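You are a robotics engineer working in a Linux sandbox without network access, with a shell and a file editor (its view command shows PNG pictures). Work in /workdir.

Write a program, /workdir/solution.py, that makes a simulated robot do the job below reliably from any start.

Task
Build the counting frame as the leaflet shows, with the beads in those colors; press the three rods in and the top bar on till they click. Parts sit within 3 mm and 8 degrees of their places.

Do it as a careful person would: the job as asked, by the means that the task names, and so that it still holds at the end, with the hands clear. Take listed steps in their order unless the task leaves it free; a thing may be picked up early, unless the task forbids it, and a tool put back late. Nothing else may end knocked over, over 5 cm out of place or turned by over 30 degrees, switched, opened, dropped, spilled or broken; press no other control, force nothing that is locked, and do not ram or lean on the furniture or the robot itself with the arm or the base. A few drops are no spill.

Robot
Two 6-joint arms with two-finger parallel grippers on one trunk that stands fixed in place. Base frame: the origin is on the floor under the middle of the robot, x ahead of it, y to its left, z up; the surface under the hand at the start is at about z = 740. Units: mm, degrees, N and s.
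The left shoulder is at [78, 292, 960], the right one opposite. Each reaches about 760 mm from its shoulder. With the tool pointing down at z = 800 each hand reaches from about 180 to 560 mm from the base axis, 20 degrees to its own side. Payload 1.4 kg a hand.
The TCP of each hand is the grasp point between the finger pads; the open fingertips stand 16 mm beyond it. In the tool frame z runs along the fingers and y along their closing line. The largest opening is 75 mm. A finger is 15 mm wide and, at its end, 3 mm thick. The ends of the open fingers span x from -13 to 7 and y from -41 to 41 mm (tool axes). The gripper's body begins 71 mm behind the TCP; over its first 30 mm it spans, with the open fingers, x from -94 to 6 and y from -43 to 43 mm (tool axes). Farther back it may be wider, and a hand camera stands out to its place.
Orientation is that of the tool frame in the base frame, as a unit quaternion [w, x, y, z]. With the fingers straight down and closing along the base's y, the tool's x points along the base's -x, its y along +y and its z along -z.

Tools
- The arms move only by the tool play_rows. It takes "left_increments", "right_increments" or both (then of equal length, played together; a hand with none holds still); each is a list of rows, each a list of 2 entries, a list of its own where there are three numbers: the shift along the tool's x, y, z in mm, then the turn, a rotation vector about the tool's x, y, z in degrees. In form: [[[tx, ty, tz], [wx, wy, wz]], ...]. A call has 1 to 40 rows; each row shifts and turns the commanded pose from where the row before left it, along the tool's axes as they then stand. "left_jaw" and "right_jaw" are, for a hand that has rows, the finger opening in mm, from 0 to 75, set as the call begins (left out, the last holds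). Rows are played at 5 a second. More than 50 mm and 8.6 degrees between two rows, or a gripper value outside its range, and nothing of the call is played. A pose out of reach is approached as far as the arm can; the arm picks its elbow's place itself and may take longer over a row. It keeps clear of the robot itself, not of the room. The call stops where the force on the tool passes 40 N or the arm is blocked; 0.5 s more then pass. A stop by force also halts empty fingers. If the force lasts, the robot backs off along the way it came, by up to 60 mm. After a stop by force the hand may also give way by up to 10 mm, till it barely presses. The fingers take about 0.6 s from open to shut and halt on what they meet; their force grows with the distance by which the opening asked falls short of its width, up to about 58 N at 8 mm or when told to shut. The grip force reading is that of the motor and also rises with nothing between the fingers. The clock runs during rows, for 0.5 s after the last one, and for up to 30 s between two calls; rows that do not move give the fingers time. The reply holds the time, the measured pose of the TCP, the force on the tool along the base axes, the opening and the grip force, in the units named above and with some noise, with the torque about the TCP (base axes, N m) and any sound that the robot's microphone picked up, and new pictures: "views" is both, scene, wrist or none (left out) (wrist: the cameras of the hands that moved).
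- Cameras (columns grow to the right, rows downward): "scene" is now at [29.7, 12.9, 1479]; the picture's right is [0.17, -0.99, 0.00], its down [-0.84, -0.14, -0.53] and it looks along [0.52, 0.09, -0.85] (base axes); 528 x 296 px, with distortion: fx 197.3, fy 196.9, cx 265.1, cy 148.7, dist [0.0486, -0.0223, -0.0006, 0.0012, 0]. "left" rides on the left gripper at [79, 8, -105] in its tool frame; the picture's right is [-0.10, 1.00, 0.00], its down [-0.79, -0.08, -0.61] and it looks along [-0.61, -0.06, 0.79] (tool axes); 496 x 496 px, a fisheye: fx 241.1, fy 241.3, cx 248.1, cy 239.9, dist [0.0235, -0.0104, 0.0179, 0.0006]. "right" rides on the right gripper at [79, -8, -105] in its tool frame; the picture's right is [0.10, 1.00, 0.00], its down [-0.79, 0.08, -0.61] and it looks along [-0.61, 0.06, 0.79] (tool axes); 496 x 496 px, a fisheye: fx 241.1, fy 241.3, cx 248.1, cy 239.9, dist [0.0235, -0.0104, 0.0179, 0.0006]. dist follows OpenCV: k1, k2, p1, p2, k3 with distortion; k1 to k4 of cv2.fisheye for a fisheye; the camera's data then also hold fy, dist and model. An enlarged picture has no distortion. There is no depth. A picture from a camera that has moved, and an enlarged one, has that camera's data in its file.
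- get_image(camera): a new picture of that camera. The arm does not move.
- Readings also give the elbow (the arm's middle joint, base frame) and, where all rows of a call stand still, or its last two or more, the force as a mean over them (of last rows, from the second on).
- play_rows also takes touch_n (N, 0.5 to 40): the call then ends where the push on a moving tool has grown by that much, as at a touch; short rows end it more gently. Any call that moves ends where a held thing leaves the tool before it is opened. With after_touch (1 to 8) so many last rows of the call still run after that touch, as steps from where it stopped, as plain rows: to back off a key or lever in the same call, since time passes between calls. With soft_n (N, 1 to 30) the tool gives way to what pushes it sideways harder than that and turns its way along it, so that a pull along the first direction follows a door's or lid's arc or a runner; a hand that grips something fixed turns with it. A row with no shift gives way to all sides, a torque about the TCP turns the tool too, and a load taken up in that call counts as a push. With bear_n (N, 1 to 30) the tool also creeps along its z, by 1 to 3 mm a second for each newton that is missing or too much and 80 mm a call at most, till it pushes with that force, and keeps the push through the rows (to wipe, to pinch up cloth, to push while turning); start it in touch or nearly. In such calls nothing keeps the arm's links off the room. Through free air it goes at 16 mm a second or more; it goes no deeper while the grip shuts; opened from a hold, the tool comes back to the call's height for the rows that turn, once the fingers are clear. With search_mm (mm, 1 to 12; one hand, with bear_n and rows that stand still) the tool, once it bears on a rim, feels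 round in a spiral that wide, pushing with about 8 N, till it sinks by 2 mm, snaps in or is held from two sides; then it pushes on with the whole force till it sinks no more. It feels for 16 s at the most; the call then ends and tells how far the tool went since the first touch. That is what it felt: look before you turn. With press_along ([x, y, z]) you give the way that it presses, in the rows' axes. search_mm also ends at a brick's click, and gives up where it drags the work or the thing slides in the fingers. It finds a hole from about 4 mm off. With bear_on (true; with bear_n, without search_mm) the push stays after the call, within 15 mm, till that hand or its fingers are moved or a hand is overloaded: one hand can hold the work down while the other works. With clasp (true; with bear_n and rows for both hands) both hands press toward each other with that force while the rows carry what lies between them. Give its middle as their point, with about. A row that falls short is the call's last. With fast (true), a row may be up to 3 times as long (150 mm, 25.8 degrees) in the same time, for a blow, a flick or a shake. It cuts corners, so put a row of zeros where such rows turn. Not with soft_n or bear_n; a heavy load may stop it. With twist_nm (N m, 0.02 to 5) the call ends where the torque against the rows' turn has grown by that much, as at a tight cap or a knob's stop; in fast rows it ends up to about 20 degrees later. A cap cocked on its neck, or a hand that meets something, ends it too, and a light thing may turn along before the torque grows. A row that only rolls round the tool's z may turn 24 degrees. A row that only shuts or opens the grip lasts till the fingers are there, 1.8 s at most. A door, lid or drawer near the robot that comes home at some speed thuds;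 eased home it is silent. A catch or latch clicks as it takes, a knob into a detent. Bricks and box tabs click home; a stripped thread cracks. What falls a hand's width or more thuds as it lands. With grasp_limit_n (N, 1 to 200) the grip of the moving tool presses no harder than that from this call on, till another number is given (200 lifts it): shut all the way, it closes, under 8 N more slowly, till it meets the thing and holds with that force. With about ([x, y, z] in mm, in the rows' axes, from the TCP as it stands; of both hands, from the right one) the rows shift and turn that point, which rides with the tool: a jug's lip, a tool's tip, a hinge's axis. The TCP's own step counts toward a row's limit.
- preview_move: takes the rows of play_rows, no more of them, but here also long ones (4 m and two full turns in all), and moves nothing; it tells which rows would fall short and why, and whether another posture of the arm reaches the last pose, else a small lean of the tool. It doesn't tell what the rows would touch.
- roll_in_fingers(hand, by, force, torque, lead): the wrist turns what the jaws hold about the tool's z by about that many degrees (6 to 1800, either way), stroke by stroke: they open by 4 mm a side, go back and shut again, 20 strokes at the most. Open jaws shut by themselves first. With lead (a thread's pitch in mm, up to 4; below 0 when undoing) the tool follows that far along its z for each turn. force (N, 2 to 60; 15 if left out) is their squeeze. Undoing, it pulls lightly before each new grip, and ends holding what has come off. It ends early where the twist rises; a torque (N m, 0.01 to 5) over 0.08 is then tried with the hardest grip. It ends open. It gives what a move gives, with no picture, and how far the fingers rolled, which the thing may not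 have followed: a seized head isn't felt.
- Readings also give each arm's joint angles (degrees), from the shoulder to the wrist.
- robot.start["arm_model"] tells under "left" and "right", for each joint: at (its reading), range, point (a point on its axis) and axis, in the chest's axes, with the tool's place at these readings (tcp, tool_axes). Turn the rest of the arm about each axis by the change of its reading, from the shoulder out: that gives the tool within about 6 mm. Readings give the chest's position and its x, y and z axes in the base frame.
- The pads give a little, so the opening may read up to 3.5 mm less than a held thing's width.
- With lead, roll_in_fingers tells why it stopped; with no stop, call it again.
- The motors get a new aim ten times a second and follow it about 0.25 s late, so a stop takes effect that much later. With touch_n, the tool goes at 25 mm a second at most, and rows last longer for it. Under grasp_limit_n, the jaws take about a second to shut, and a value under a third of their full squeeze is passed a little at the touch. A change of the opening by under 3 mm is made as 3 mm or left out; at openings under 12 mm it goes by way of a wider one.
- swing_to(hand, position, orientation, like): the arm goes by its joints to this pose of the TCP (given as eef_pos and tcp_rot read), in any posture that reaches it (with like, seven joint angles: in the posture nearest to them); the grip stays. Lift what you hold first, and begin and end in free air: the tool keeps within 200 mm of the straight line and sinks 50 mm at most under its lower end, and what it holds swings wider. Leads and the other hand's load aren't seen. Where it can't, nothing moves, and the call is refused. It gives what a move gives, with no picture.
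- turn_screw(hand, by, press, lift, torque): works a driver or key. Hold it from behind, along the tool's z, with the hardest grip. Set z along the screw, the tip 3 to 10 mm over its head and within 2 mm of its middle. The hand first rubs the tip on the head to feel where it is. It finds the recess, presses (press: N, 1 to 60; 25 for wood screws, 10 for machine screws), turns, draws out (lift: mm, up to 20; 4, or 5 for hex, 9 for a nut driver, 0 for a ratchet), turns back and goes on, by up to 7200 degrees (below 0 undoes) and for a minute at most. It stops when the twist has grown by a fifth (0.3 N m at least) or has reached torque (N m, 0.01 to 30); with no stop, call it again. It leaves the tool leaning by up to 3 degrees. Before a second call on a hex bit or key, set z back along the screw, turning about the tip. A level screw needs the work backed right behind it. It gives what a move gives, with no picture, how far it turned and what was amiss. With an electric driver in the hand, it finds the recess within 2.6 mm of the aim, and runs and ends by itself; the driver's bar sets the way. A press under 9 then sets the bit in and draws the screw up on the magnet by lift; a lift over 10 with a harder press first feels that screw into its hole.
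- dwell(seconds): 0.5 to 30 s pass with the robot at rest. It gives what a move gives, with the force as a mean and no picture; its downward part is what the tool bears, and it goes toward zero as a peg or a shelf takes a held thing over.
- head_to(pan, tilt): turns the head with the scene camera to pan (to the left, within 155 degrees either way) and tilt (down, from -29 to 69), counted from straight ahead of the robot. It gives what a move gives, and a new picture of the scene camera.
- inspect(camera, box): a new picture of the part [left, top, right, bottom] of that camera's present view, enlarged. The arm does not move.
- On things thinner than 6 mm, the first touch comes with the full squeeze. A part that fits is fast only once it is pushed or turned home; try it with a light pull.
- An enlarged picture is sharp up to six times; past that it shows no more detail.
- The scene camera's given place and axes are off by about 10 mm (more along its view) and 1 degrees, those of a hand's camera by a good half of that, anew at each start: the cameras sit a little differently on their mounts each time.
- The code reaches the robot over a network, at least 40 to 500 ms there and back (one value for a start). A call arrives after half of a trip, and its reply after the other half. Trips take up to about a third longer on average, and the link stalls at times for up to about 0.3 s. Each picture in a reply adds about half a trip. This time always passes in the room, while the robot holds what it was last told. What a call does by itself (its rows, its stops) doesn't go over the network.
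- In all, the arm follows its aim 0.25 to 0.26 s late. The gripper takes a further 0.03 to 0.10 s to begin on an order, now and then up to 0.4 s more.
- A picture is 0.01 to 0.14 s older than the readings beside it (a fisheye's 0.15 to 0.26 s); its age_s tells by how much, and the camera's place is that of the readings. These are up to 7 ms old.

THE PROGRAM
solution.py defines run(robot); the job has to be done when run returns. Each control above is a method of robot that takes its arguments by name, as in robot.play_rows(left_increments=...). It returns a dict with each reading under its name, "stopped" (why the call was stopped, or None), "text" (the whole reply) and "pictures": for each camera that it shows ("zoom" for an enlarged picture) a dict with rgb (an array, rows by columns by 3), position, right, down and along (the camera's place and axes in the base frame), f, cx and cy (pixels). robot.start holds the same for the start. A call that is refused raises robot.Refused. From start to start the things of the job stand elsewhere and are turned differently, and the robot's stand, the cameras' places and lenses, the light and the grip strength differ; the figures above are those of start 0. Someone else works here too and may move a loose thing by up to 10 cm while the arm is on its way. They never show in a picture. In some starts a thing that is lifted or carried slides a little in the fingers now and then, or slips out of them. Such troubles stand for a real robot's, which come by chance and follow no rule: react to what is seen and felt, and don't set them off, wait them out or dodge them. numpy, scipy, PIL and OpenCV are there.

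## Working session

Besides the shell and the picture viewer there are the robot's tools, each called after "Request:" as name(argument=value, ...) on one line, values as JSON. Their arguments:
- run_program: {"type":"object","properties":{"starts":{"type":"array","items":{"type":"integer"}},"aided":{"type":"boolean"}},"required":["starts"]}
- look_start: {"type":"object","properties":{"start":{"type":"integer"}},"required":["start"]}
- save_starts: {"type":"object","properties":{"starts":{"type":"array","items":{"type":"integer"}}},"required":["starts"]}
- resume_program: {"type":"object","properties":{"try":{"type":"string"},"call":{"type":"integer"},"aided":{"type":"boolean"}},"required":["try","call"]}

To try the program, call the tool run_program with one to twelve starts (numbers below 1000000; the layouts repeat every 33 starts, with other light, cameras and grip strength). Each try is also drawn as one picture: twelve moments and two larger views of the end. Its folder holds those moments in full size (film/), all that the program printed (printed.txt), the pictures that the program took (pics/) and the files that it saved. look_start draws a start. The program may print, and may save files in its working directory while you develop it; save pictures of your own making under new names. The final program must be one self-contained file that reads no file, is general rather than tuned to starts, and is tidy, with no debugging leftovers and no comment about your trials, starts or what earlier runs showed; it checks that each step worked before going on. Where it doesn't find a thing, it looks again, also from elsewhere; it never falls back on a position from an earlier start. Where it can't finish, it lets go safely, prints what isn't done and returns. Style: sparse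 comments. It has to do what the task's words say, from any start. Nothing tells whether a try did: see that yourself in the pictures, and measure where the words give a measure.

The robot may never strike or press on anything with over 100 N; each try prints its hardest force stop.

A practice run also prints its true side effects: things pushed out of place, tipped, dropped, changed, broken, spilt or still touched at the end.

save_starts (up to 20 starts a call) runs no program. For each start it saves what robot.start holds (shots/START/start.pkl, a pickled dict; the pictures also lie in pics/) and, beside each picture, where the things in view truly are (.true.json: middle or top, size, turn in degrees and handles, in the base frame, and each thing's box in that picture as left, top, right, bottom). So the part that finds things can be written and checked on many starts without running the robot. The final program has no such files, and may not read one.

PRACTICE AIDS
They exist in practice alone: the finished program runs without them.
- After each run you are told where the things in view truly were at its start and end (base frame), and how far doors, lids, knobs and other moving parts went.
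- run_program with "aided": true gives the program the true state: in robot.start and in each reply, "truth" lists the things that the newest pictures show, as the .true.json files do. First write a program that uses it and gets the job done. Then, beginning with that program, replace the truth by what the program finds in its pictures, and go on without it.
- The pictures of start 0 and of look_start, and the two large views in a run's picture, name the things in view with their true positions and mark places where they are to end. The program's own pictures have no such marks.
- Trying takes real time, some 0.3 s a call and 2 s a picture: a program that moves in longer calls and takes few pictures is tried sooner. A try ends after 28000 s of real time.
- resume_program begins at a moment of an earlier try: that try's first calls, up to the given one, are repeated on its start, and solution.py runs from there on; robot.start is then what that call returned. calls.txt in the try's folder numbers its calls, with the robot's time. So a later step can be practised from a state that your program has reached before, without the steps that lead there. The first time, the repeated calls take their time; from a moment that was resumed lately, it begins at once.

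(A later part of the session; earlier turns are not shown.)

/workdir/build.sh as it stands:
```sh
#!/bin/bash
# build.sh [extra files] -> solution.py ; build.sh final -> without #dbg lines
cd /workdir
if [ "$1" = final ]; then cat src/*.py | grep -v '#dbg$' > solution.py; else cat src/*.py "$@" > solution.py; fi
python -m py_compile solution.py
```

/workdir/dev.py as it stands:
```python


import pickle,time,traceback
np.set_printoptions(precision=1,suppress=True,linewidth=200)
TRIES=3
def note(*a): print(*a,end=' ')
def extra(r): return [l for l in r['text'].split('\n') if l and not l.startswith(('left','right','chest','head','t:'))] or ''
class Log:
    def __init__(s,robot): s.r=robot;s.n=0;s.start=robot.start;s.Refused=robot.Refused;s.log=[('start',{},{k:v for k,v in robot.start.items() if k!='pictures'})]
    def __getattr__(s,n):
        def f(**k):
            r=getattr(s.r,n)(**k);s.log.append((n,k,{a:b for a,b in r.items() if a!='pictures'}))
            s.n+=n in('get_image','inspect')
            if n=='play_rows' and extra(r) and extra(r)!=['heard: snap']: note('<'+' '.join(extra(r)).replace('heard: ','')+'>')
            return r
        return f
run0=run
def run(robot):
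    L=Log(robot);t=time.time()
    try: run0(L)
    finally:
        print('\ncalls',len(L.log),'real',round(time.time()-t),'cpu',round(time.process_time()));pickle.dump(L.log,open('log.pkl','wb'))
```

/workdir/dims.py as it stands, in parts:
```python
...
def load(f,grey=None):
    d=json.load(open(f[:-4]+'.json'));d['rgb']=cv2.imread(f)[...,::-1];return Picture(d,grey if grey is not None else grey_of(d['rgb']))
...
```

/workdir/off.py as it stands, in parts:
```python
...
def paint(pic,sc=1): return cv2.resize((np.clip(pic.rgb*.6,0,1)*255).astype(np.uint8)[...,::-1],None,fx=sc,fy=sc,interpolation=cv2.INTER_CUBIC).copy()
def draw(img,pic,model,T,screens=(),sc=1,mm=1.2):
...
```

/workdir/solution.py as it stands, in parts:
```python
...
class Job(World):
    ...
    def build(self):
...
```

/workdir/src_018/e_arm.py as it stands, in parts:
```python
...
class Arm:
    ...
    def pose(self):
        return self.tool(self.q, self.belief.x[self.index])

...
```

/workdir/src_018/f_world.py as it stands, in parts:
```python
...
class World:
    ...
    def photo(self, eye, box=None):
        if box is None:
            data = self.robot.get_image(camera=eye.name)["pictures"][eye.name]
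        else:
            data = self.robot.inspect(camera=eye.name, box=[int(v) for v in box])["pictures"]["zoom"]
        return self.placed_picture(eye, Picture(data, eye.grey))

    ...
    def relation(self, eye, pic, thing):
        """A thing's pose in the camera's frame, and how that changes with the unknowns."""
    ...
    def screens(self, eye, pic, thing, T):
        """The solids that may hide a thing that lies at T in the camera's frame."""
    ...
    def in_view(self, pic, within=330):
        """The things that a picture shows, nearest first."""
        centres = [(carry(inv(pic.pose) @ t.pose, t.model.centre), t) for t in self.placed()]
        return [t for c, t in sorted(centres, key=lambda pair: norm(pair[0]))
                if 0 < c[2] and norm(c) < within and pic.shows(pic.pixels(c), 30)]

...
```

```bash
cd /workdir && cat src/h_job.py
```

```text
# ---------------------------------------------------------------- the job

STEPS = ([("rod", c, 0) for c in range(3)]
         + [(colour, c, level) for c, colour in enumerate(COLUMNS) for level in range(4)]
         + [("beam", 1, 0)] + [("yellow", c, 0) for c in range(3)] + [("bar", 1, 0)])
PARKED = {name: frame((210, 470 * s, 1000), tool_turn(20 * s, 0)) for name, s in SIDE.items()}
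SIGHTINGS = (((330, 170, 960), -15, 0), ((360, 20, 940), -70, 15),
             ((330, 280, 880), 0, -10), ((430, 240, 900), -20, 35))
LOOKOUTS = (((480, 120, 950), -25, 0), ((520, 320, 930), 0, 0), ((560, 60, 960), -35, 25),
            ((620, 300, 950), 0, 25), ((330, 60, 930), -30, -10), ((330, 330, 930), 10, -10))
IN_HAND = np.array([2, 0.3, 2, 0.7, 2, 0.7])
TRIES = 7


class Job(World):
    # ------------------------------------------------------------ moving and looking

    def park(self, arm):
        if norm(arm.miss(PARKED[arm.name])) > 25:
            self.travel(arm, PARKED[arm.name], alone=False)

    def travel(self, arm, goal, gap=None, alone=True):
        for other in self.arms:
            if alone and other is not arm:
                self.park(other)
        body = Body(arm, max(arm.gap, gap or 0), arm.held, arm.held and arm.held.own)
        stops, room = route(arm, goal, body, self.balls())
        if room < 0: note(f"room{room:.0f}") #dbg
        if room < -12:
            raise Trouble("there is no clear way")
        qs = [arm.joints(chain(arm.name, q)[0])[0] for q in sweep(arm.name, stops, 30)]
        qs.insert(-1, 0.25 * qs[max(len(qs) - 2, 0)] + 0.75 * qs[-1])
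        arm.play(arm.rows_through(qs), gap)

    def settle(self, arm, T, within, about=(0, 0, 0)):
        for _ in range(3):
            if norm(arm.miss(T, about) * (1, 1, 0.5)) > within:
                arm.line(T, 6)
        if norm(arm.miss(T, about)) > 3: note("m", arm.miss(T, about)) #dbg

    def look(self, arm, *things, others=0, closely=None):
        """Takes pictures, which have to show these things; returns how far off they were."""
        pic = self.photo(arm)
        self.pics = [pic]
        if closely is not None:
            corner = np.clip(pic.project(closely) - 80, 0, pic.size - 160)
            self.pics.append(self.photo(arm, np.r_[corner, corner + 160]))
        before = [inv(arm.pose) @ t.pose for t in things]
        for thing in [t for t in self.in_view(pic) if t not in things][:others]:
            self.sight(arm, [pic], thing)
        for thing in things:
            least = 0.38 if thing is arm.held else 0.5
            fit = self.sight(arm, self.pics, thing, least)
            if not fit:
                note("retry", thing.kind, f"p{self.robot.n}") #dbg
                thing.loosen((6, 0, 6, 0, 10, 0) if thing is arm.held else SET_DOWN)
                self.belief.forget(arm.index[18:], 2.5 * WOBBLE, 0.7)
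                fit = self.sight(arm, self.pics, thing, least)
            if not fit:
                raise Trouble(f"the {thing.kind} part is not where it was")
            if fit.share < least + 0.12: note(f"{thing.kind[:2]}{fit.share * 100:.0f}") #dbg
        off = max(norm((inv(arm.pose) @ t.pose - T)[:3, 3]) for t, T in zip(things, before))
        if off > 3: note(f"d{off:.0f}") #dbg
        return off

    def survey(self):
        for arm in self.arms:
            self.park(arm)
        whole, pics = self.scene_pictures()
        for thing in self.placed():
            if not self.sight(self.head, pics, thing, 0.55) and not self.hidden(self.head, whole, thing):
                note("lost", thing.kind, thing.pose[:2, 3].round()) #dbg
                thing.lose()
        self.find(self.head, pics)
        self.map_clutter(whole)
        if self.lost(): note("missing", [t.kind for t in self.lost()]) #dbg

    def search(self, found):
        """Looks over the table with the hands' cameras till enough is found."""
        for arm in self.arms:
            s = SIDE[arm.name]
            for place, yaw, tilt in LOOKOUTS:
                if found():
                    return
                note("search") #dbg
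                self.travel(arm, frame(np.multiply(place, (1, s, 1)), tool_turn(yaw * s, tilt)))
                pic = self.photo(arm)
                for thing in self.in_view(pic)[:4]:
                    self.sight(arm, [pic], thing)
                self.find(arm, [pic])

    def calibrate(self, arm):
        s = SIDE[arm.name]
        for i, (place, yaw, tilt) in enumerate(SIGHTINGS):
            self.travel(arm, frame(np.multiply(place, (1, s, 1)), tool_turn(yaw * s, tilt)), 75 if i < 2 else 36)
            pic = self.photo(arm)
            self.sight_fingers(arm, [pic])
            if i < 2:
                self.get_bearings(arm, pic)
            seen = [self.sight(arm, [pic], t) for t in self.in_view(self.placed_picture(arm, pic), 360)[:9]]
            if sum(map(bool, seen)) < 0.6 * len(seen): note(f"{sum(map(bool, seen))}/{len(seen)}") #dbg

    def recover(self):
        """Backs out of tight places, sees what the hands still hold, and looks at it all anew."""
        for arm in self.arms:
            arm.wait(3)
            if arm.held and not arm.grips(arm.held):
                note("DROPPED") #dbg
                arm.held.lose()
                arm.held = None
            if arm.way_out:
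                (T, gap), arm.way_out = arm.way_out, None
                if not arm.held:
                    arm.wait(3, jaw=gap)
                arm.line(T)
        self.survey()

    # ------------------------------------------------------------ taking and laying down

    def take(self, hold):
        arm, thing = hold.arm, hold.thing
        note(f"{arm.name[0].upper()}{hold.key}".replace(" ", "")) #dbg
        self.travel(arm, hold.tool(1), OPEN[thing.shape])
        arm.way_out = (hold.tool(1), OPEN[thing.shape])
        for _ in range(3):
            off = self.look(arm, thing.holder or thing, others=2)
            arm.line(hold.tool(0.7), 8)
            if off < 2.5:
                break
        arm.line(hold.tool(), 8)
        self.settle(arm, hold.tool(), 1.8)
        before = arm.pose
        arm.wait(4, jaw=0)
        if not arm.grips(thing):
            raise Trouble(f"the fingers missed the {thing.kind} part")
        own = inv(arm.pose) @ thing.pose
        y, z = np.array([0, 1, 0]), unit(own[:3, 2] * (1, 0, 1))
        thing.put(frame(own[:3, 3] * (1, 0, 1), np.c_[np.cross(y, z), y, z]), IN_HAND, arm)
        thing.loosen(np.multiply((0.5, 0, 0.5, 0, 0, 0), norm(arm.miss(before) @ before[:3, :3] * (1, 0, 1))))
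        arm.held = thing
        arm.way_out = (raised(arm.pose, 42) if thing.kind == "rod" else shifted(arm.pose, hold.away), OPEN[thing.shape])
        self.back_out(arm)

    def back_out(self, arm):
        arm.line(arm.way_out[0], 10)
        arm.way_out = None

    def spots(self, arm, thing):
        """Poses where a thing could lie on the table clear of all else, the handiest first."""
        balls = self.balls(thing)
        others, ground = cKDTree(balls[balls[:, 2] < TABLE + 60, :2]), cKDTree(self.ground)
        found = []
        for x, y in self.ground[::7]:
            for yaw in (0,) if thing.shape == "bead" else range(0, 360 if thing.kind == "rod" else 180, 30):
                T = lying(thing.kind, x, y, yaw)
                P = carry(T, thing.model.balls[:, :3])[:, :2]
                room = others.query(P)[0].min()
                if room > 24 and ground.query(P)[0].max() < 8:
                    reach = np.hypot(x - 60, y - 300 * SIDE[arm.name])
                    found.append((abs(reach - 460) / 100 + abs(y) / 400 + 30 / min(room, 60), T))
        return [T for _, T in sorted(found, key=lambda pair: pair[0])]

    def lay_for(self, arm, thing, G, seat=None):
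        """A pose to lay a thing in with this grip, from where it can be brought to the seat."""
        balls, puts, tried = self.balls(thing), {}, []
        stand_in = Thing(thing.kind, Belief())
        for spot in self.spots(arm, thing):
            if any(norm((spot - T)[:3, 3]) < 30 and np.allclose(spot[:3, :3], T[:3, :3]) for T in tried):
                continue
            cost, T = best_lay(arm, thing, G, spot, balls)
            if cost < 5:
                stand_in.put(T)
                if seat is None or plan(self.arms, [stand_in], seat, self.foot.pose, lambda _: balls, puts)[1]:
                    return T
                tried.append(spot)
                if len(tried) > 12:
                    break
        return None

    def lay_down(self, arm, T):
        thing = arm.held
        note("lay", T[:2, 3].round()) #dbg
        self.travel(arm, raised(T, 40) @ inv(thing.own))
        arm.way_out = (arm.pose, OPEN[thing.shape])
        pic = self.photo(arm)
        for seen in [thing] + self.in_view(pic)[:4]:
            self.sight(arm, [pic], seen, 0.4)
        arm.line(raised(T, 10) @ inv(thing.own), 10)
        arm.line(raised(T, -1) @ inv(thing.own), 4)
        arm.wait(3, jaw=OPEN[thing.shape])
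        thing.lay(frame((*thing.pose[:2, 3], T[2, 3]), T[:3, :3]), SET_DOWN)
        arm.held = None
        self.back_out(arm)

    def relay(self, things, seat):
        """Moves one of these things to where it is handier, if it can."""
        for thing in things:
            options = holds(self.arms, thing, self.balls(thing))
            for hold in list({(h.arm, h.key): h for h in options[::-1]}.values())[::-1][:6]:
                T = self.lay_for(hold.arm, thing, hold.G, seat)
                if T is not None:
                    self.take(hold)
                    self.lay_down(hold.arm, best_lay(hold.arm, thing, inv(thing.own), T, self.balls())[1])
                    return True
        return False

    def clear_behind(self):
        """Moves the beads that the growing frame would put out of reach."""
        built = joined([("foot", np.eye(4))] + [(step[0], seat_for(*step)) for step in STEPS[:-2]])
        later = np.vstack([built.balls_at(self.foot.pose), MODELS["rack"].balls_at(self.rack.pose)])
        for bead in [t for t in self.placed() if t.shape == "bead"]:
            options = holds(self.arms, bead, np.vstack([self.balls(bead, self.foot, self.rack), later]))
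            if not options or options[0].cost > 5:
                note("behind", bead.kind, bead.pose[:2, 3].round(), options and round(options[0].cost)) #dbg
                self.relay([bead], None)

    def fetch(self, kind, seat):
        """Returns an arm that holds such a part in a way that can bring it to the seat."""
        for arm in self.arms:
            if arm.held and (arm.held.kind != kind or self.put_for(arm, seat)[0] == np.inf):
                self.put_away(arm)
            if arm.held:
                return arm

        def loose():
            return [t for t in self.things if t.kind == kind and t.base is not None
                    and t not in self.fitted.values() and (t.holder or t).base is not None]

        self.search(loose)
        for _ in range(4):
            hold = plan(self.arms, loose(), seat, self.foot.pose, self.balls, {})[1]
            if hold:
                self.take(hold)
                return hold.arm
            if not self.relay(loose(), seat):
                break
        raise Trouble(f"no {kind} part is within reach" if loose() else f"a {kind} part can't be found")

    def put_away(self, arm):
        T = self.lay_for(arm, arm.held, inv(arm.held.own))
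        if T is None:
            raise Trouble(f"there is no place to lay the {arm.held.kind} part down")
        self.lay_down(arm, T)

    # ------------------------------------------------------------ fitting

    def put_for(self, arm, seat):
        return best_put(arm, arm.held, inv(arm.held.own), seat, self.foot.pose, self.balls())

    def mount(self, arm, step):
        """Brings the held part to its seat on the frame and lets go of it."""
        thing, seat = arm.held, seat_for(*step)
        cost, yaw, choice = self.put_for(arm, seat)
        if cost == np.inf:
            raise Trouble(f"the {thing.kind} part can't be brought to its place like this")
        top, gap = entry(thing, seat), WIDTH[thing.shape] + (16 if thing.kind == "rod" else 6)
        if thing.kind != "rod": note(f"^{choice:.0f}") #dbg

        def aim(height, lean=0 * UP, aside=0):
            T = raised(self.foot.pose @ seat @ flat(0, 0, 0, yaw), height)
            return shifted(leaning(T, lean), aside) @ inv(thing.own)

        def height():
            point = ROD_END * (thing.kind == "rod")
            off = carry(thing.pose, point) - carry(self.foot.pose @ seat, point)
            return off[2] if norm(off[:2]) < 9 else top

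        self.travel(arm, aim(top + 14))
        arm.way_out = (aim(top + 14), gap)
        (self.plug if thing.kind == "rod" else self.thread)(arm, aim, height, top, choice)
        arm.way_out = (backed(arm.pose) if thing.kind == "rod" else aim(top + 14), gap)
        arm.wait(3, jaw=gap)
        arm.held, self.fitted[step] = None, thing
        thing.put(seat, holder=self.foot)
        self.back_out(arm)

    def press_home(self, arm, clicks):
        """Presses the held part down ever harder, till more than so many clicks were heard."""
        T, about = arm.pose, arm.held.own[:3, 3]
        for force in range(6, 35, 4):
            if arm.clicks > clicks or norm(arm.miss(T, about)) > 6 + 0.8 * force:
                break
            arm.press([(T, -force * UP, 4)], about)
        note(f"F{force - 4}:{norm(arm.miss(T, about)):.0f}") #dbg
        arm.press([(T, 0 * UP, 6)], about)
        return arm.clicks > clicks

    def thread(self, arm, aim, height, top, release):
        """Lowers a bead or a bar over the tips and down to where it is let go."""
        thing, clicks = arm.held, arm.clicks
        for _ in range(4):
            for _ in range(3):
                off = self.look(arm, thing, self.foot, closely=raised(thing.pose, -15)[:3, 3])
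                arm.line(aim(top + 7), 5)
                if off < 1.5:
                    break
            self.settle(arm, aim(top + 7), 1.0)
            for level in sorted({max(top - 16, release), release}, reverse=True):
                arm.line(aim(level), 4 if level >= top - 16 else 8)
                if thing.shape != "bead": note(arm.miss(aim(level))) #dbg
                if height() > level + 5:
                    arm.line(aim(level - 2), 4)
                if height() > level + 5:
                    note(f"stuck{top - height():.0f}") #dbg
                    break
            else:
                if thing.kind != "bar" or self.press_home(arm, clicks):
                    return
            arm.line(aim(top + 14), 8)
            thing.loosen(IN_HAND)
        raise Trouble(f"the {thing.kind} part doesn't go on")

    def plug(self, arm, aim, height, top, lean):
        """Sets a rod's leaning end on the rim of its hole, slides it in, rights it and presses."""
        rod, lean, clicks = arm.held, np.array(lean), arm.clicks
        way = unit(lean)
        for dither in (0, 0, 1.5, -1.5, 3, -3):
            side = dither * np.cross(UP, way)
            start = side - 5 * way
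            for _ in range(3):
                arm.line(aim(top + 10, lean, start), 6)
                if self.look(arm, rod, self.foot, closely=carry(rod.pose, ROD_END + 10 * UP)) < 2:
                    break
            end = carry(rod.own, ROD_END)
            arm.line(aim(top + 4, lean, start), 3)
            self.settle(arm, aim(top + 4, lean, start), 1.2, end)
            arm.press([(aim(top, lean, start), 0 * UP, 3), (aim(top - 1, lean, start), -1.5 * UP, 2)], end)
            for push in (0, 0.6, 1.2, 1.8):
                arm.press([(aim(top - 1, lean, side), push * way - 2.5 * UP, 3)], end)
                if arm.miss(aim(top), end) @ way < -4:
                    break
            else:
                arm.press([(aim(top - 3), 1.5 * way - 3 * UP, 8), (aim(top - 6), -3 * UP, 3)], end)
            if height() < top - 3:
                arm.press([(aim(2), -3 * UP, 4)], end)
                if height() < top - 6 and self.press_home(arm, clicks):
                    return
            note(f"miss{height():.0f}") #dbg
            arm.line(raised(arm.pose, top + 12 - height()), 4)
            rod.loosen(IN_HAND / 2)
        raise Trouble("a rod doesn't go into its hole")

    def is_seated(self, arm, step):
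        """Looks at a seat from the frame's long side, from several places if need be."""
        kind, seat = step[0], seat_for(*step)
        body, balls = Body(arm, max(arm.gap, 30)), self.balls()
        square, upper = wrap(yaw_of(self.foot.pose) + 90, 180), raised(seat, half_height(kind))[:3, 3]
        for yaws in ((0, -15, 15, -30, 30), (25, 40, 10), (-25, -40, -10)):
            point = carry(self.foot.pose, upper)
            views = [(frame(point + spin(2, square + yaw) @ (-away, 0, up), tool_turn(square + yaw, 46)),
                      (abs(yaw - yaws[0]) + away + up) / 20)
                     for yaw in yaws for away in (60, 90) for up in (35, 60, 100)]
            cost, i = min((extra + cost_at(arm, body, balls, [T]), i) for i, (T, extra) in enumerate(views))
            if cost < np.inf:
                self.travel(arm, views[i][0], max(arm.gap, 30))
                self.look(arm, self.foot, closely=point if kind in BEADS else None)
                if self.shows_seated(arm, self.pics, kind, seat):
                    return True
        return False

    # ------------------------------------------------------------ the whole

    def begin(self):
        for arm in self.arms:
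            arm.line(PARKED[arm.name], 30)
        self.robot.head_to(pan=-6, tilt=60)
        self.survey()
        for arm in self.arms:
            self.calibrate(arm)
        self.search(lambda: not self.lost())

    def do(self, step):
        self.search(lambda: self.foot.base is not None)
        if self.foot.base is None:
            raise Trouble("the foot can't be found")
        if not self.fitted:
            self.clear_behind()
        if step not in self.fitted:
            self.busy = self.fetch(step[0], seat_for(*step))
            self.mount(self.busy, step)
        if not self.is_seated(self.busy, step):
            self.fitted.pop(step).lose()
            raise Trouble(f"the {step[0]} part is not in its place")

    def persist(self, action, *arguments):
        """Does something, again and again after trouble; returns the last trouble if it fails."""
        trouble = None
        for _ in range(TRIES):
            try:
                if trouble:
                    self.recover()
                action(*arguments)
                return None
            except (Trouble, self.robot.Refused) as error:
                note(f"\n  !! #{len(self.robot.log)} p{self.robot.n} {error} !!") #dbg
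                trouble = error
        return trouble

    def withdraw(self):
        for arm in self.arms:
            if arm.held:
                self.put_away(arm)
            self.park(arm)

    def build(self):
        self.fitted, self.busy = {}, None
        trouble = self.persist(self.begin)
        for step in STEPS:
            note(f"|{step[0][:2]}{step[1]}{step[2]}") #dbg
            trouble = trouble or self.persist(self.do, step)
            if trouble:
                print(f"Not finished, as {trouble}. Still to be fitted:",
                      ", ".join(s[0] for s in STEPS[STEPS.index(step):]))
                break
        else:
            print("The counting frame is built.")
        self.persist(self.withdraw)


def run(robot):
    Job(robot).build()
```

```bash
cd /workdir && ./build.sh dev.py
```

```text
(no output)
```

Request:
run_program(starts=[1,2,3,5])

```text
start 1: the program ran to its end; ended at 414 s after 261 calls; force stops 0; side effects: none; picture: runs/019_start1/film.png
truly, at the start (base frame, mm): counting frame foot middle [549.0, -64.0, 816.0], turned -91.0 degrees; red bead middle [313.0, 295.0, 748.0], turned -95.0 degrees; red bead middle [272.0, 139.0, 748.0], turned -107.0 degrees; red bead middle [642.0, -130.0, 748.0], turned 20.0 degrees; red bead middle [616.0, 120.0, 748.0], turned 151.0 degrees; blue bead middle [322.0, 201.0, 748.0], turned -139.0 degrees; blue bead middle [534.0, -345.0, 748.0], turned 87.0 degrees; blue bead middle [474.0, 87.0, 748.0], turned -59.0 degrees; blue bead middle [288.0, 37.0, 748.0], turned 82.0 degrees; green bead middle [454.0, -245.0, 748.0], turned -11.0 degrees; green bead middle [287.0, -279.0, 748.0], turned 75.0 degrees; green bead middle [282.0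, -47.0, 748.0], turned -147.0 degrees; yellow bead middle [636.0, -10.0, 748.0], turned 38.0 degrees; yellow bead middle [546.0, 129.0, 748.0], turned -54.0 degrees; yellow bead middle [391.0, 101.0, 748.0], turned 129.0 degrees; middle beam middle [448.0, -87.0, 746.0], turned -87.0 degrees
truly, at the end (base frame, mm): counting frame foot middle [549.0, -64.0, 816.0], turned -91.0 degrees; red bead middle [551.0, -22.0, 804.0], turned -152.0 degrees; red bead middle [551.0, -22.0, 772.0], turned -143.0 degrees; red bead middle [550.0, -22.0, 788.0], turned 114.0 degrees; red bead middle [616.0, 120.0, 748.0], turned 151.0 degrees; blue bead middle [322.0, 201.0, 748.0], turned -139.0 degrees; blue bead middle [534.0, -345.0, 748.0], turned 87.0 degrees; blue bead middle [474.0, 87.0, 748.0], turned -59.0 degrees; blue bead middle [288.0, 37.0, 748.0], turned 82.0 degrees; green bead middle [454.0, -245.0, 748.0], turned -11.0 degrees; green bead middle [287.0, -279.0, 748.0], turned 75.0 degrees; green bead middle [692.0, -344.0, 748.0], turned 81.0 degrees; green bead middle [282.0, -47.0, 748.0], turned -147.0 degrees; yellow bead middle [392.0, 7.0, 748.0], turned 4.0 degrees; yellow bead middle [546.0, 129.0, 748.0], turned -54.0 degrees; yellow bead middle [391.0, 101.0, 748.0], turned 129.0 degrees
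|ro00 behind red [ 644. -127.] 6 R35 d8 re51 lay [302.  92.] behind yellow [637.  -5.] [] R40 room-2 lay [390.  12.] R(45,80) d4 F14:5 seat 1.00/74 [-1.2  0.1] |ro10 R(45,80) F18:6 seat 0.97/73 [-1.1  0.2] |ro20 R(45,80) F10:3 seat 0.95/71 [-1.2  0.3] |re00 R35 ^97 re43 re45 <thud> seat 1.00 |re01 R35 ^81 re47 seat 1.00 |re02 L44 retry red p51 
  !! #190 p51 the red part is not where it was !! R48 retry red p59 d5 re56 ^41 seat 1.00 |re03 L44 retry red p67 
  !! #233 p67 the red part is not where it was !! L44 retry red p75 
  !! #247 p75 the red part is not where it was !! L44 retry red p83 
  !! #261 p83 the red part is not where it was !! Not finished, as the red part is not where it was. Still to be fitted: red, blue, blue, blue, blue, green, green, green, green, beam, yellow, yellow, yellow, bar

calls 262 real 451 cpu 46

start 2: the program ran to its end; ended at 822 s after 498 calls; force stops 0; side effects: none; picture: runs/019_start2/film.png
truly, at the start (base frame, mm): counting frame foot middle [468.0, -60.0, 816.0], turned -87.0 degrees; red bead middle [436.0, 86.0, 748.0], turned 173.0 degrees; red bead middle [560.0, -2.0, 748.0], turned 86.0 degrees; red bead middle [277.0, -305.0, 748.0], turned 111.0 degrees; red bead middle [286.0, 121.0, 748.0], turned 89.0 degrees; blue bead middle [505.0, 141.0, 748.0], turned -24.0 degrees; blue bead middle [369.0, -212.0, 748.0], turned -29.0 degrees; blue bead middle [254.0, 206.0, 748.0], turned -27.0 degrees; blue bead middle [636.0, 282.0, 748.0], turned 57.0 degrees; green bead middle [241.0, -37.0, 748.0], turned -3.0 degrees; green bead middle [442.0, -221.0, 748.0], turned -75.0 degrees; green bead middle [458.0, -344.0, 748.0], turned 49.0 degrees; green bead middle [286.0, 298.0, 748.0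], turned -124.0 degrees; yellow bead middle [461.0, -281.0, 748.0], turned 125.0 degrees; yellow bead middle [244.0, 47.0, 748.0], turned 112.0 degrees; yellow bead middle [479.0, 230.0, 748.0], turned -65.0 degrees
truly, at the end (base frame, mm): counting frame foot middle [468.0, -60.0, 816.0], turned -87.0 degrees; red bead middle [465.0, -18.0, 788.0], turned 144.0 degrees; red bead middle [466.0, -18.0, 820.0], turned 40.0 degrees; red bead middle [465.0, -18.0, 804.0], turned 88.0 degrees; red bead middle [465.0, -18.0, 772.0], turned 105.0 degrees; blue bead middle [468.0, -60.0, 804.0], turned -101.0 degrees; blue bead middle [468.0, -60.0, 772.0], turned 40.0 degrees; blue bead middle [468.0, -60.0, 788.0], turned 3.0 degrees; blue bead middle [467.0, -60.0, 820.0], turned 18.0 degrees; green bead middle [470.0, -102.0, 788.0], turned 15.0 degrees; green bead middle [470.0, -102.0, 804.0], turned 15.0 degrees; green bead middle [470.0, -102.0, 772.0], turned 134.0 degrees; green bead middle [470.0, -102.0, 820.0], turned -94.0 degrees; yellow bead middle [466.0, -18.0, 860.0], turned 174.0 degrees; yellow bead middle [471.0, -102.0, 860.0], turned 91.0 degrees; yellow bead middle [468.0, -61.0, 860.0], turned -105.0 degrees
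|ro00 R(45,80) d3 F14:4 seat 0.94/66 [-0.6  0.3] |ro10 R(45,80) F14:4 seat 0.89/62 [-1.   0.4] |ro20 R(45,80) F14:5 seat 0.86/60 [-1.1  0. ] |re00 R20 ^65 seat 1.00 |re01 L35 ^57 d3 re46 re46 seat 1.00 |re02 L44 re61 ^41 seat 1.00 |re03 L28 d3 ^33 room-0 seat 1.00 |bl10 R20 ^73 seat 1.00 |bl11 R20 ^41 d4 seat 1.00 |bl12 L35 ^41 seat 1.00 |bl13 L28 ^41 seat 1.00 |gr20 R10 ^57 retry foot p94 
  !! #307 p94 the foot part is not where it was !! ^57 seat 1.00 |gr21 R10 ^41 seat 1.00 |gr22 R10 ^33 seat 1.00 |gr23 R44 ^33 gr46 seat 1.00 |be10 R(20,0) ^0 [-0.4  1.2  1.5] [ 0.7 -1.2  0.7] seat 0.93/167 [-0.6  0.1] |ye00 R28 ^16 fo54 seat 1.00 |ye10 L28 ^16 fo57 seat 1.00 |ye20 R20 ^16 fo61 seat 1.00 |ba10 R(20,0) ^0 [ 0.2 -0.5 -1.1] F6:2 seat 0.96/209 [0.4 0.2] The counting frame is built.

calls 499 real 962 cpu 71

start 3: the program ran to its end; ended at 537 s after 388 calls; force stops 0; side effects: none; picture: runs/019_start3/film.png
truly, at the start (base frame, mm): counting frame foot middle [527.0, 141.0, 816.0], turned -99.0 degrees; red bead middle [446.0, 285.0, 748.0], turned -19.0 degrees; red bead middle [402.0, 176.0, 748.0], turned -55.0 degrees; red bead middle [250.0, 100.0, 748.0], turned -85.0 degrees; red bead middle [323.0, 137.0, 748.0], turned -80.0 degrees; blue bead middle [566.0, 294.0, 748.0], turned 162.0 degrees; blue bead middle [353.0, -176.0, 748.0], turned 115.0 degrees; blue bead middle [249.0, 242.0, 748.0], turned -30.0 degrees; blue bead middle [255.0, -79.0, 748.0], turned -55.0 degrees; green bead middle [571.0, -126.0, 748.0], turned 30.0 degrees; green bead middle [454.0, -105.0, 748.0], turned 11.0 degrees; green bead middle [277.0, -150.0, 748.0], turned 150.0 degrees; green bead middle [531.0, -9.0, 748.0], turned 86.0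 degrees; yellow bead middle [292.0, -250.0, 748.0], turned 107.0 degrees; yellow bead middle [472.0, -35.0, 748.0], turned -178.0 degrees; yellow bead middle [310.0, 216.0, 748.0], turned -168.0 degrees
truly, at the end (base frame, mm): counting frame foot middle [527.0, 141.0, 816.0], turned -99.0 degrees; red bead middle [533.0, 182.0, 788.0], turned -115.0 degrees; red bead middle [532.0, 182.0, 772.0], turned -124.0 degrees; red bead middle [533.0, 182.0, 820.0], turned -76.0 degrees; red bead middle [533.0, 182.0, 804.0], turned -101.0 degrees; blue bead middle [566.0, 294.0, 748.0], turned 162.0 degrees; blue bead middle [353.0, -176.0, 748.0], turned 115.0 degrees; blue bead middle [249.0, 242.0, 748.0], turned -30.0 degrees; blue bead middle [526.0, 140.0, 772.0], turned -74.0 degrees; green bead middle [571.0, -126.0, 748.0], turned 30.0 degrees; green bead middle [454.0, -105.0, 748.0], turned 11.0 degrees; green bead middle [277.0, -150.0, 748.0], turned 150.0 degrees; green bead middle [531.0, -9.0, 748.0], turned 86.0 degrees; yellow bead middle [292.0, -250.0, 748.0], turned 107.0 degrees; yellow bead middle [472.0, -35.0, 748.0], turned -178.0 degrees; yellow bead middle [310.0, 216.0, 748.0], turned -168.0 degrees
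1/7 |ro00 L(45,80) d9 F14:8 seat 0.82/61 [-0.2  0.1] |ro10 L(55,80) F18:13 seat 0.85/62 [-1. -0.] |ro20 R(55,80) d4 F10:4 seat 0.87/61 [-0.6  0. ] |re00 L10 ^57 retry foot p36 
  !! #132 p36 the foot part is not where it was !! ^57 retry foot p45 d17 retry foot p47 d7 retry foot p51 
  !! #163 p51 the foot part is not where it was !! fo57 d3 seat 1.00 |re01 L10 ^41 retry foot p63 d16 retry foot p65 d7 retry foot p69 
  !! #200 p69 the foot part is not where it was !! seat 1.00 |re02 L20 ^41 retry foot p82 d14 retry foot p86 d14 seat 1.00 |re03 L10 ^41 retry foot p89 
  !! #245 p89 the foot part is not where it was !! ^41 retry foot p98 d15 retry foot p100 d6 retry foot p104 
  !! #274 p104 the foot part is not where it was !! fo58 d3 seat 1.00 |bl10 L10 m [-0.1 -0.2 -3. ] ^57 retry foot p116 
  !! #296 p116 the foot part is not where it was !! ^49 retry foot p125 d17 retry foot p127 d10 stuck0 fo52 d4 stuck0 m [ 1.5 -0.   2.8] stuck0 stuck4 
  !! #359 p143 the blue part doesn't go on !! lost foot [529. 182.] ^49 retry foot p152 fo60 d14 retry foot p154 d7 retry foot p158 
  !! #388 p158 the foot part is not where it was !! Not finished, as the foot part is not where it was. Still to be fitted: blue, blue, blue, blue, green, green, green, green, beam, yellow, yellow, yellow, bar

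calls 389 real 704 cpu 63

start 5: the program ran to its end; ended at 677 s after 445 calls; force stops 0; side effects: none; picture: runs/019_start5/film.png
truly, at the start (base frame, mm): counting frame foot middle [545.0, -24.0, 816.0], turned -84.0 degrees; red bead middle [537.0, 150.0, 748.0], turned 151.0 degrees; red bead middle [548.0, -181.0, 748.0], turned 65.0 degrees; red bead middle [347.0, -95.0, 748.0], turned 97.0 degrees; red bead middle [344.0, 7.0, 748.0], turned 91.0 degrees; blue bead middle [507.0, 216.0, 748.0], turned -81.0 degrees; blue bead middle [450.0, -15.0, 748.0], turned 153.0 degrees; blue bead middle [424.0, 217.0, 748.0], turned -170.0 degrees; blue bead middle [624.0, 245.0, 748.0], turned 89.0 degrees; green bead middle [359.0, -230.0, 748.0], turned -111.0 degrees; green bead middle [468.0, -184.0, 748.0], turned -106.0 degrees; green bead middle [455.0, -116.0, 748.0], turned -8.0 degrees; green bead middle [407.0, 278.0, 748.0], turned -22.0 degrees; yellow bead middle [352.0, -147.0, 748.0], turned 95.0 degrees; yellow bead middle [335.0, 104.0, 748.0], turned 5.0 degrees; yellow bead middle [453.0, 132.0, 748.0], turned 147.0 degrees
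truly, at the end (base frame, mm): counting frame foot middle [544.0, -24.0, 816.0], turned -85.0 degrees; red bead middle [540.0, 18.0, 772.0], turned 90.0 degrees; red bead middle [541.0, 18.0, 820.0], turned 134.0 degrees; red bead middle [541.0, 17.0, 804.0], turned 63.0 degrees; red bead middle [540.0, 18.0, 788.0], turned 62.0 degrees; blue bead middle [545.0, -24.0, 788.0], turned -71.0 degrees; blue bead middle [544.0, -24.0, 820.0], turned 142.0 degrees; blue bead middle [545.0, -24.0, 772.0], turned 139.0 degrees; blue bead middle [544.0, -24.0, 804.0], turned 107.0 degrees; green bead middle [549.0, -66.0, 804.0], turned 164.0 degrees; green bead middle [548.0, -66.0, 772.0], turned -127.0 degrees; green bead middle [548.0, -65.0, 788.0], turned -33.0 degrees; green bead middle [549.0, -66.0, 820.0], turned -113.0 degrees; yellow bead middle [352.0, -147.0, 748.0], turned 95.0 degrees; yellow bead middle [335.0, 104.0, 748.0], turned 5.0 degrees; yellow bead middle [453.0, 132.0, 748.0], turned 147.0 degrees
0/5 |ro00 R(45,80) d6 d4 F14:8 seat 0.97/70 [-0.3  0.3] |ro10 R(45,80) F10:6 seat 0.95/69 [-0.9  0.2] |ro20 R(45,80) d3 F14:7 seat 0.99/71 [-1.3  0. ] |re00 L35 d3 ^89 seat 1.00 |re01 L35 d3 ^73 m [ 2.  -0.2  4.3] seat 1.00 |re02 L35 ^49 seat 1.00 |re03 R35 ^41 retry foot p60 d8 d9 seat 1.00 |bl10 R40 d5 m [-1.2 -3.8 -3.4] ^73 d4 m [1.4 0.9 3. ] seat 1.00 |bl11 L40 ^57 bl45 seat 1.00 |bl12 L40 retry blue p83 d4 ^41 bl45 seat 1.00 |bl13 R28 ^41 bl39 d4 bl40 retry blue p95 bl43 d4 seat 1.00 |gr20 R35 ^81 gr44 gr44 seat 1.00 |gr21 R35 ^65 retry green p107 
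  !! #352 p107 the green part is not where it was !! ^65 gr48 d4 gr48 seat 1.00 |gr22 R35 ^49 seat 1.00 |gr23 L40 ^49 seat 1.00 |be10 
  !! #427 p137 no beam part is within reach !! 
  !! #437 p144 no beam part is within reach !! 
  !! #446 p151 no beam part is within reach !! Not finished, as no beam part is within reach. Still to be fitted: beam, yellow, yellow, yellow, bar

calls 446 real 807 cpu 67
```

```bash
cd /workdir && cat off.py mont.py && ls runs/019_start1 runs/019_start1/pics | head -30; ls runs/019_start1/pics | wc -l
```

```text
import sys,glob,json,pickle,time
exec(''.join(open(f).read() for f in sorted(glob.glob('src/*.py'))))
np.set_printoptions(precision=1,suppress=True,linewidth=200)
def data(f):
    d=json.load(open(f[:-4]+'.json'));d['rgb']=cv2.imread(f)[...,::-1];return d
class Fake:
    class Refused(Exception): pass
    def __init__(s,run):
        s.n=int(run.split('start')[1].strip('/'));s.start=pickle.load(open(f'shots/{s.n%33}/start.pkl','rb'))
        s.files=sorted(glob.glob(run+'/pics/*.png'),key=lambda f:int(f.split('/')[-1].split('_')[0]));
        for f in s.files[:3]: s.start['pictures'][f[:-4].split('_')[-1]]=data(f)
        s.files=s.files[4:]
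    def get_image(s,camera): return {'pictures':{camera:data(s.files.pop(0))}}
    def inspect(s,camera,box): return {'pictures':{'zoom':data(s.files.pop(0))}}
def truth(n):
    th={}
    for f in glob.glob(f'shots/{n%33}/pics/*.true.json'):
        for t in json.load(open(f))['things']: th[(t['name'],tuple(t['centre']))]=t
    return list(th.values())
def paint(pic,sc=1): return cv2.resize((np.clip(pic.rgb*.6,0,1)*255).astype(np.uint8)[...,::-1],None,fx=sc,fy=sc,interpolation=cv2.INTER_CUBIC).copy()
def draw(img,pic,model,T,screens=(),sc=1,mm=1.2):
    P,uv,n,c=visible_edges(pic,model,T,screens)
    if len(P)<3: return img
    scale=np.maximum(mm*pic.f[0]/norm(carry(T,P),axis=1),2);o,w=find_edges(pic,uv,n,c,scale)
    for a,oo,ww,s in zip(uv,o,w,scale):
        ok=ww>.15 and abs(oo)<max(.9,.45*s)
        cv2.circle(img,tuple((((a+.5)*sc-.5)*16).astype(int)),14,(0,255,0) if ok else (255,0,255),-1,cv2.LINE_AA,4)
    return img
import sys,cv2,numpy as np
# mont.py cols scale files...
cols=int(sys.argv[1]);sc=float(sys.argv[2]);fs=sys.argv[3:]
ims=[]
for f in fs:
    i=cv2.imread(f); i=cv2.resize(i,None,fx=sc,fy=sc,interpolation=cv2.INTER_CUBIC if sc>1 else cv2.INTER_AREA)
    cv2.putText(i,f.split('/')[-1][:-4],(3,14),0,.5,(255,0,255),1); ims.append(i)
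H=max(i.shape[0] for i in ims);W=max(i.shape[1] for i in ims)
rows=(len(ims)+cols-1)//cols
m=np.zeros((rows*H,cols*W,3),np.uint8)
for k,i in enumerate(ims): m[k//cols*H:k//cols*H+i.shape[0],k%cols*W:k%cols*W+i.shape[1]]=i
cv2.imwrite('/workdir/tmp/m.png',m)
runs/019_start1:
calls.txt
film
film.png
log.pkl
pics
printed.txt
solution.py

runs/019_start1/pics:
000_left.json
000_left.png
000_right.json
000_right.png
000_scene.json
000_scene.png
004_scene.json
004_scene.png
005_scene.json
005_scene.png
006_zoom.json
006_zoom.png
007_zoom.json
007_zoom.png
008_zoom.json
008_zoom.png
009_zoom.json
009_zoom.png
010_zoom.json
010_zoom.png
174
```

```bash
cd /workdir && cat > rep.py <<'EOF'
# rep.py RUN : replays a run with its own code and dumps the state before each look -> RUN/st/pNNN.pkl
import sys,glob,json,pickle,os,copy,io,contextlib
import cv2
def data(f):
    d=json.load(open(f[:-4]+'.json'));d['rgb']=cv2.imread(f)[...,::-1];return d
def files(run):
    return sorted(glob.glob(run+'/pics/*.png'),key=lambda f:int(f.split('/')[-1].split('_')[0]))
class End(BaseException): pass
class Replay:
    class Refused(Exception): pass
    def __init__(s,run):
        s.all=pickle.load(open(run+'/log.pkl','rb'));s.start=dict(s.all[0][2]);fs=files(run)
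        s.start['pictures']={f[:-4].split('_')[-1]:data(f) for f in fs[:3]}
        s.files=fs[4:];s.n=0;s.log=[0]
    def __getattr__(s,name):
        def f(**k):
            if len(s.log)>=len(s.all): raise End()
            n,a,r=s.all[len(s.log)];s.log.append(0)
            if n!=name: print('DIVERGED at',len(s.log),n,name);raise End()
            r=dict(r)
            if n in('get_image','inspect'):
                r['pictures']={k['camera'] if n=='get_image' else 'zoom':data(s.files[s.n])};s.n+=1
            return r
        return f
if __name__=='__main__':
    run_=sys.argv[1].rstrip('/')
    exec(open(run_+'/solution.py').read())
    os.makedirs(run_+'/st',exist_ok=True)
    R=Replay(run_)
    def dump(job,tag,args):
        rb=job.robot;job.robot=None;pics=job.__dict__.pop('pics',None)
        for a in job.arms: a.robot=None
        pickle.dump((job,tag,args),open(f'{run_}/st/p{R.n:03d}_{tag}.pkl','wb'))
        job.robot=rb;job.pics=pics
        for a in job.arms: a.robot=rb
    def hook(name):
        f0=getattr(Job,name)
        def f(self,*a,**k):
            dump(self,name,(a,k) if name!='search' else None);return f0(self,*a,**k)
        setattr(Job,name,f)
    for n in ('look','survey','fetch','calibrate'): hook(n)
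    try: Job(R).build()
    except End: pass
    print()
EOF
for s in 1 3; do (python rep.py runs/019_start$s > tmp/rep$s.txt 2>&1 &) ; done; sleep 75; cat tmp/rep1.txt | cut -c1-600; cat tmp/rep3.txt | cut -c1-400
```

```text
|ro00 behind red [ 644. -127.] 6 R35 d8 re51 lay [302.  92.] behind yellow [637.  -5.] [] R40 room-2 lay [390.  12.] R(45,80) d4 F14:5 seat 1.00/74 [-1.2  0.1] |ro10 R(45,80) F18:6 seat 0.97/73 [-1.1  0.2] |ro20 R(45,80) F10:3 seat 0.95/71 [-1.2  0.3] |re00 R35 ^97 re43 re45 seat 1.00 |re01 R35 ^81 re47 seat 1.00 |re02 L44 retry red p51 
  !! #190 p51 the red part is not where it was !! R48 retry red p59 d5 re56 ^41 seat 1.00 |re03 L44 retry red p67 
  !! #233 p67 the red part is not where it was !! L44 retry red p75 
  !! #247 p75 the red part is not where it was !! L44 retry red p83 
  !! #261 p83 the red part is not where it was !! Not finished, as the red part is not where it was. Still to be fitted: red, blue, blue, blue, blue, green, green, green, green, beam, yellow, yellow, yellow, bar

1/7 |ro00 L(45,80) d9 F14:8 seat 0.82/61 [-0.2  0.1] |ro10 L(55,80) F18:13 seat 0.85/62 [-1. -0.] |ro20 R(55,80) d4 F10:4 seat 0.87/61 [-0.6  0. ] |re00 L10 ^57 retry foot p36 
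  !! #132 p36 the foot part is not where it was !! ^57 retry foot p45 d17 retry foot p47 d7 retry foot p51 
  !! #163 p51 the foot part is not where it was !! fo57 d3 seat 1.00 |re01 L10 ^41 retry foot p63 d16 retry foot p65 d7 retry foot p69 
  !! #200 p69 the foot part is not where it was !! seat 1.00 |re02 L20 ^41 retry foot p82 d14 retry foot p86 d14 seat 1.00 |re03 L10 ^41 retry foot p89 
  !! #245 p89 the foot part is not where it was !! ^41 retry foot p98 d15 retry foot p100 d6 retry foot p104 
  !! #274 p104 the foot part is not where it was !! fo58 d3 seat 1.00 |bl10 L10 m [-0.1 -0.2 -3. ] ^57 retry foot p116 
  !! #296 p116 the foot part is not where it was !! ^49 retry foot p125 d17 retry foot p127 d10 stuck0 fo52 d4 stuck0 m [ 1.5 -0.   2.8] stuck0 stuck4 
  !! #359 p143 the blue part doesn't go on !! lost foot [529. 182.] ^49 retry foot p152 fo60 d14 retry foot p154 d7 retry foot p158 
  !! #388 p158 the foot part is not where it was !! Not finished, as the foot part is not where it was. Still to be fitted: blue, blue, blue, blue, green, green, green, green, beam, yellow, yellow, yellow, bar
```

```bash
cd /workdir && cat >> off.py <<'EOF'
def note(*a): print(*a,end=' ')
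class Pics:
    class Refused(Exception): pass
    def __init__(s,run,n):
        s.files=sorted(glob.glob(run+'/pics/*.png'),key=lambda f:int(f.split('/')[-1].split('_')[0]))[4:];s.n=n;s.log=[]
    def get_image(s,camera): s.n+=1;return {'pictures':{camera:data(s.files[s.n-1])}}
    def inspect(s,camera,box): s.n+=1;return {'pictures':{'zoom':data(s.files[s.n-1])}}
def state(run,n,tag='look'):
    """the state before the look that took picture number n (0-based) or the last before"""
    fs=[f for f in sorted(glob.glob(f'{run}/st/p*_{tag}.pkl')) if int(f.split('/')[-1][1:4])<=n]
    job,tag,args=pickle.load(open(fs[-1],'rb'));job.robot=Pics(run,int(fs[-1].split('/')[-1][1:4]))
    for a in job.arms: a.robot=job.robot
    return job,args
def overlay(job,eye,pic,things,sc=1.5):
    img=paint(pic,sc)
    for t in things:
        T=job.relation(eye,pic,t)[0];draw(img,pic,t.model,T,job.screens(eye,pic,t,T),sc)
    return img
def sheet(ims,cols,f='tmp/m.png'):
    H=max(i.shape[0] for i in ims);W=max(i.shape[1] for i in ims);rows=(len(ims)+cols-1)//cols
    m=np.zeros((rows*H,cols*W,3),np.uint8)
    for k,i in enumerate(ims): m[k//cols*H:k//cols*H+i.shape[0],k%cols*W:k%cols*W+i.shape[1]]=i
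    cv2.imwrite(f,m)
EOF
cat > v.py <<'EOF'
# v.py sc run:n ... : overlay of beliefs before a look
exec(open('off.py').read())
ims=[];sc=float(sys.argv[1])
for a in sys.argv[2:]:
    run,n=a.split(':');job,(args,kw)=state('runs/'+run,int(n)-1);arm=args[0]
    pics=[job.photo(arm)]+([job.photo(arm,(0,0,1,1))] if kw.get('closely') is not None else [])
    for pic in pics: ims.append(overlay(job,arm,pic,set(list(args[1:])+job.in_view(pics[0])),sc*496/pic.size[0]))
    print(a,job.robot.n,arm.name,[t.kind for t in args[1:]],arm.q,arm.pose[:3,3])
sheet(ims,2)
EOF
python v.py 1.3 019_start1:51 019_start1:59 019_start3:36
```

```text
019_start1:51 51 left ['red'] [18.3 49.1 84.1  0.6 91.1 -0. ] [610.8 128.5 799.8]
019_start1:59 59 right ['red'] [68.  64.1 58.4 10.1 93.9  2.4] [309.9 293.2 801. ]
019_start3:36 36 left ['red', 'foot'] [ 16.9  47.   49.8  74.5  81.4 -73.2] [513.  207.5 921.3]
```

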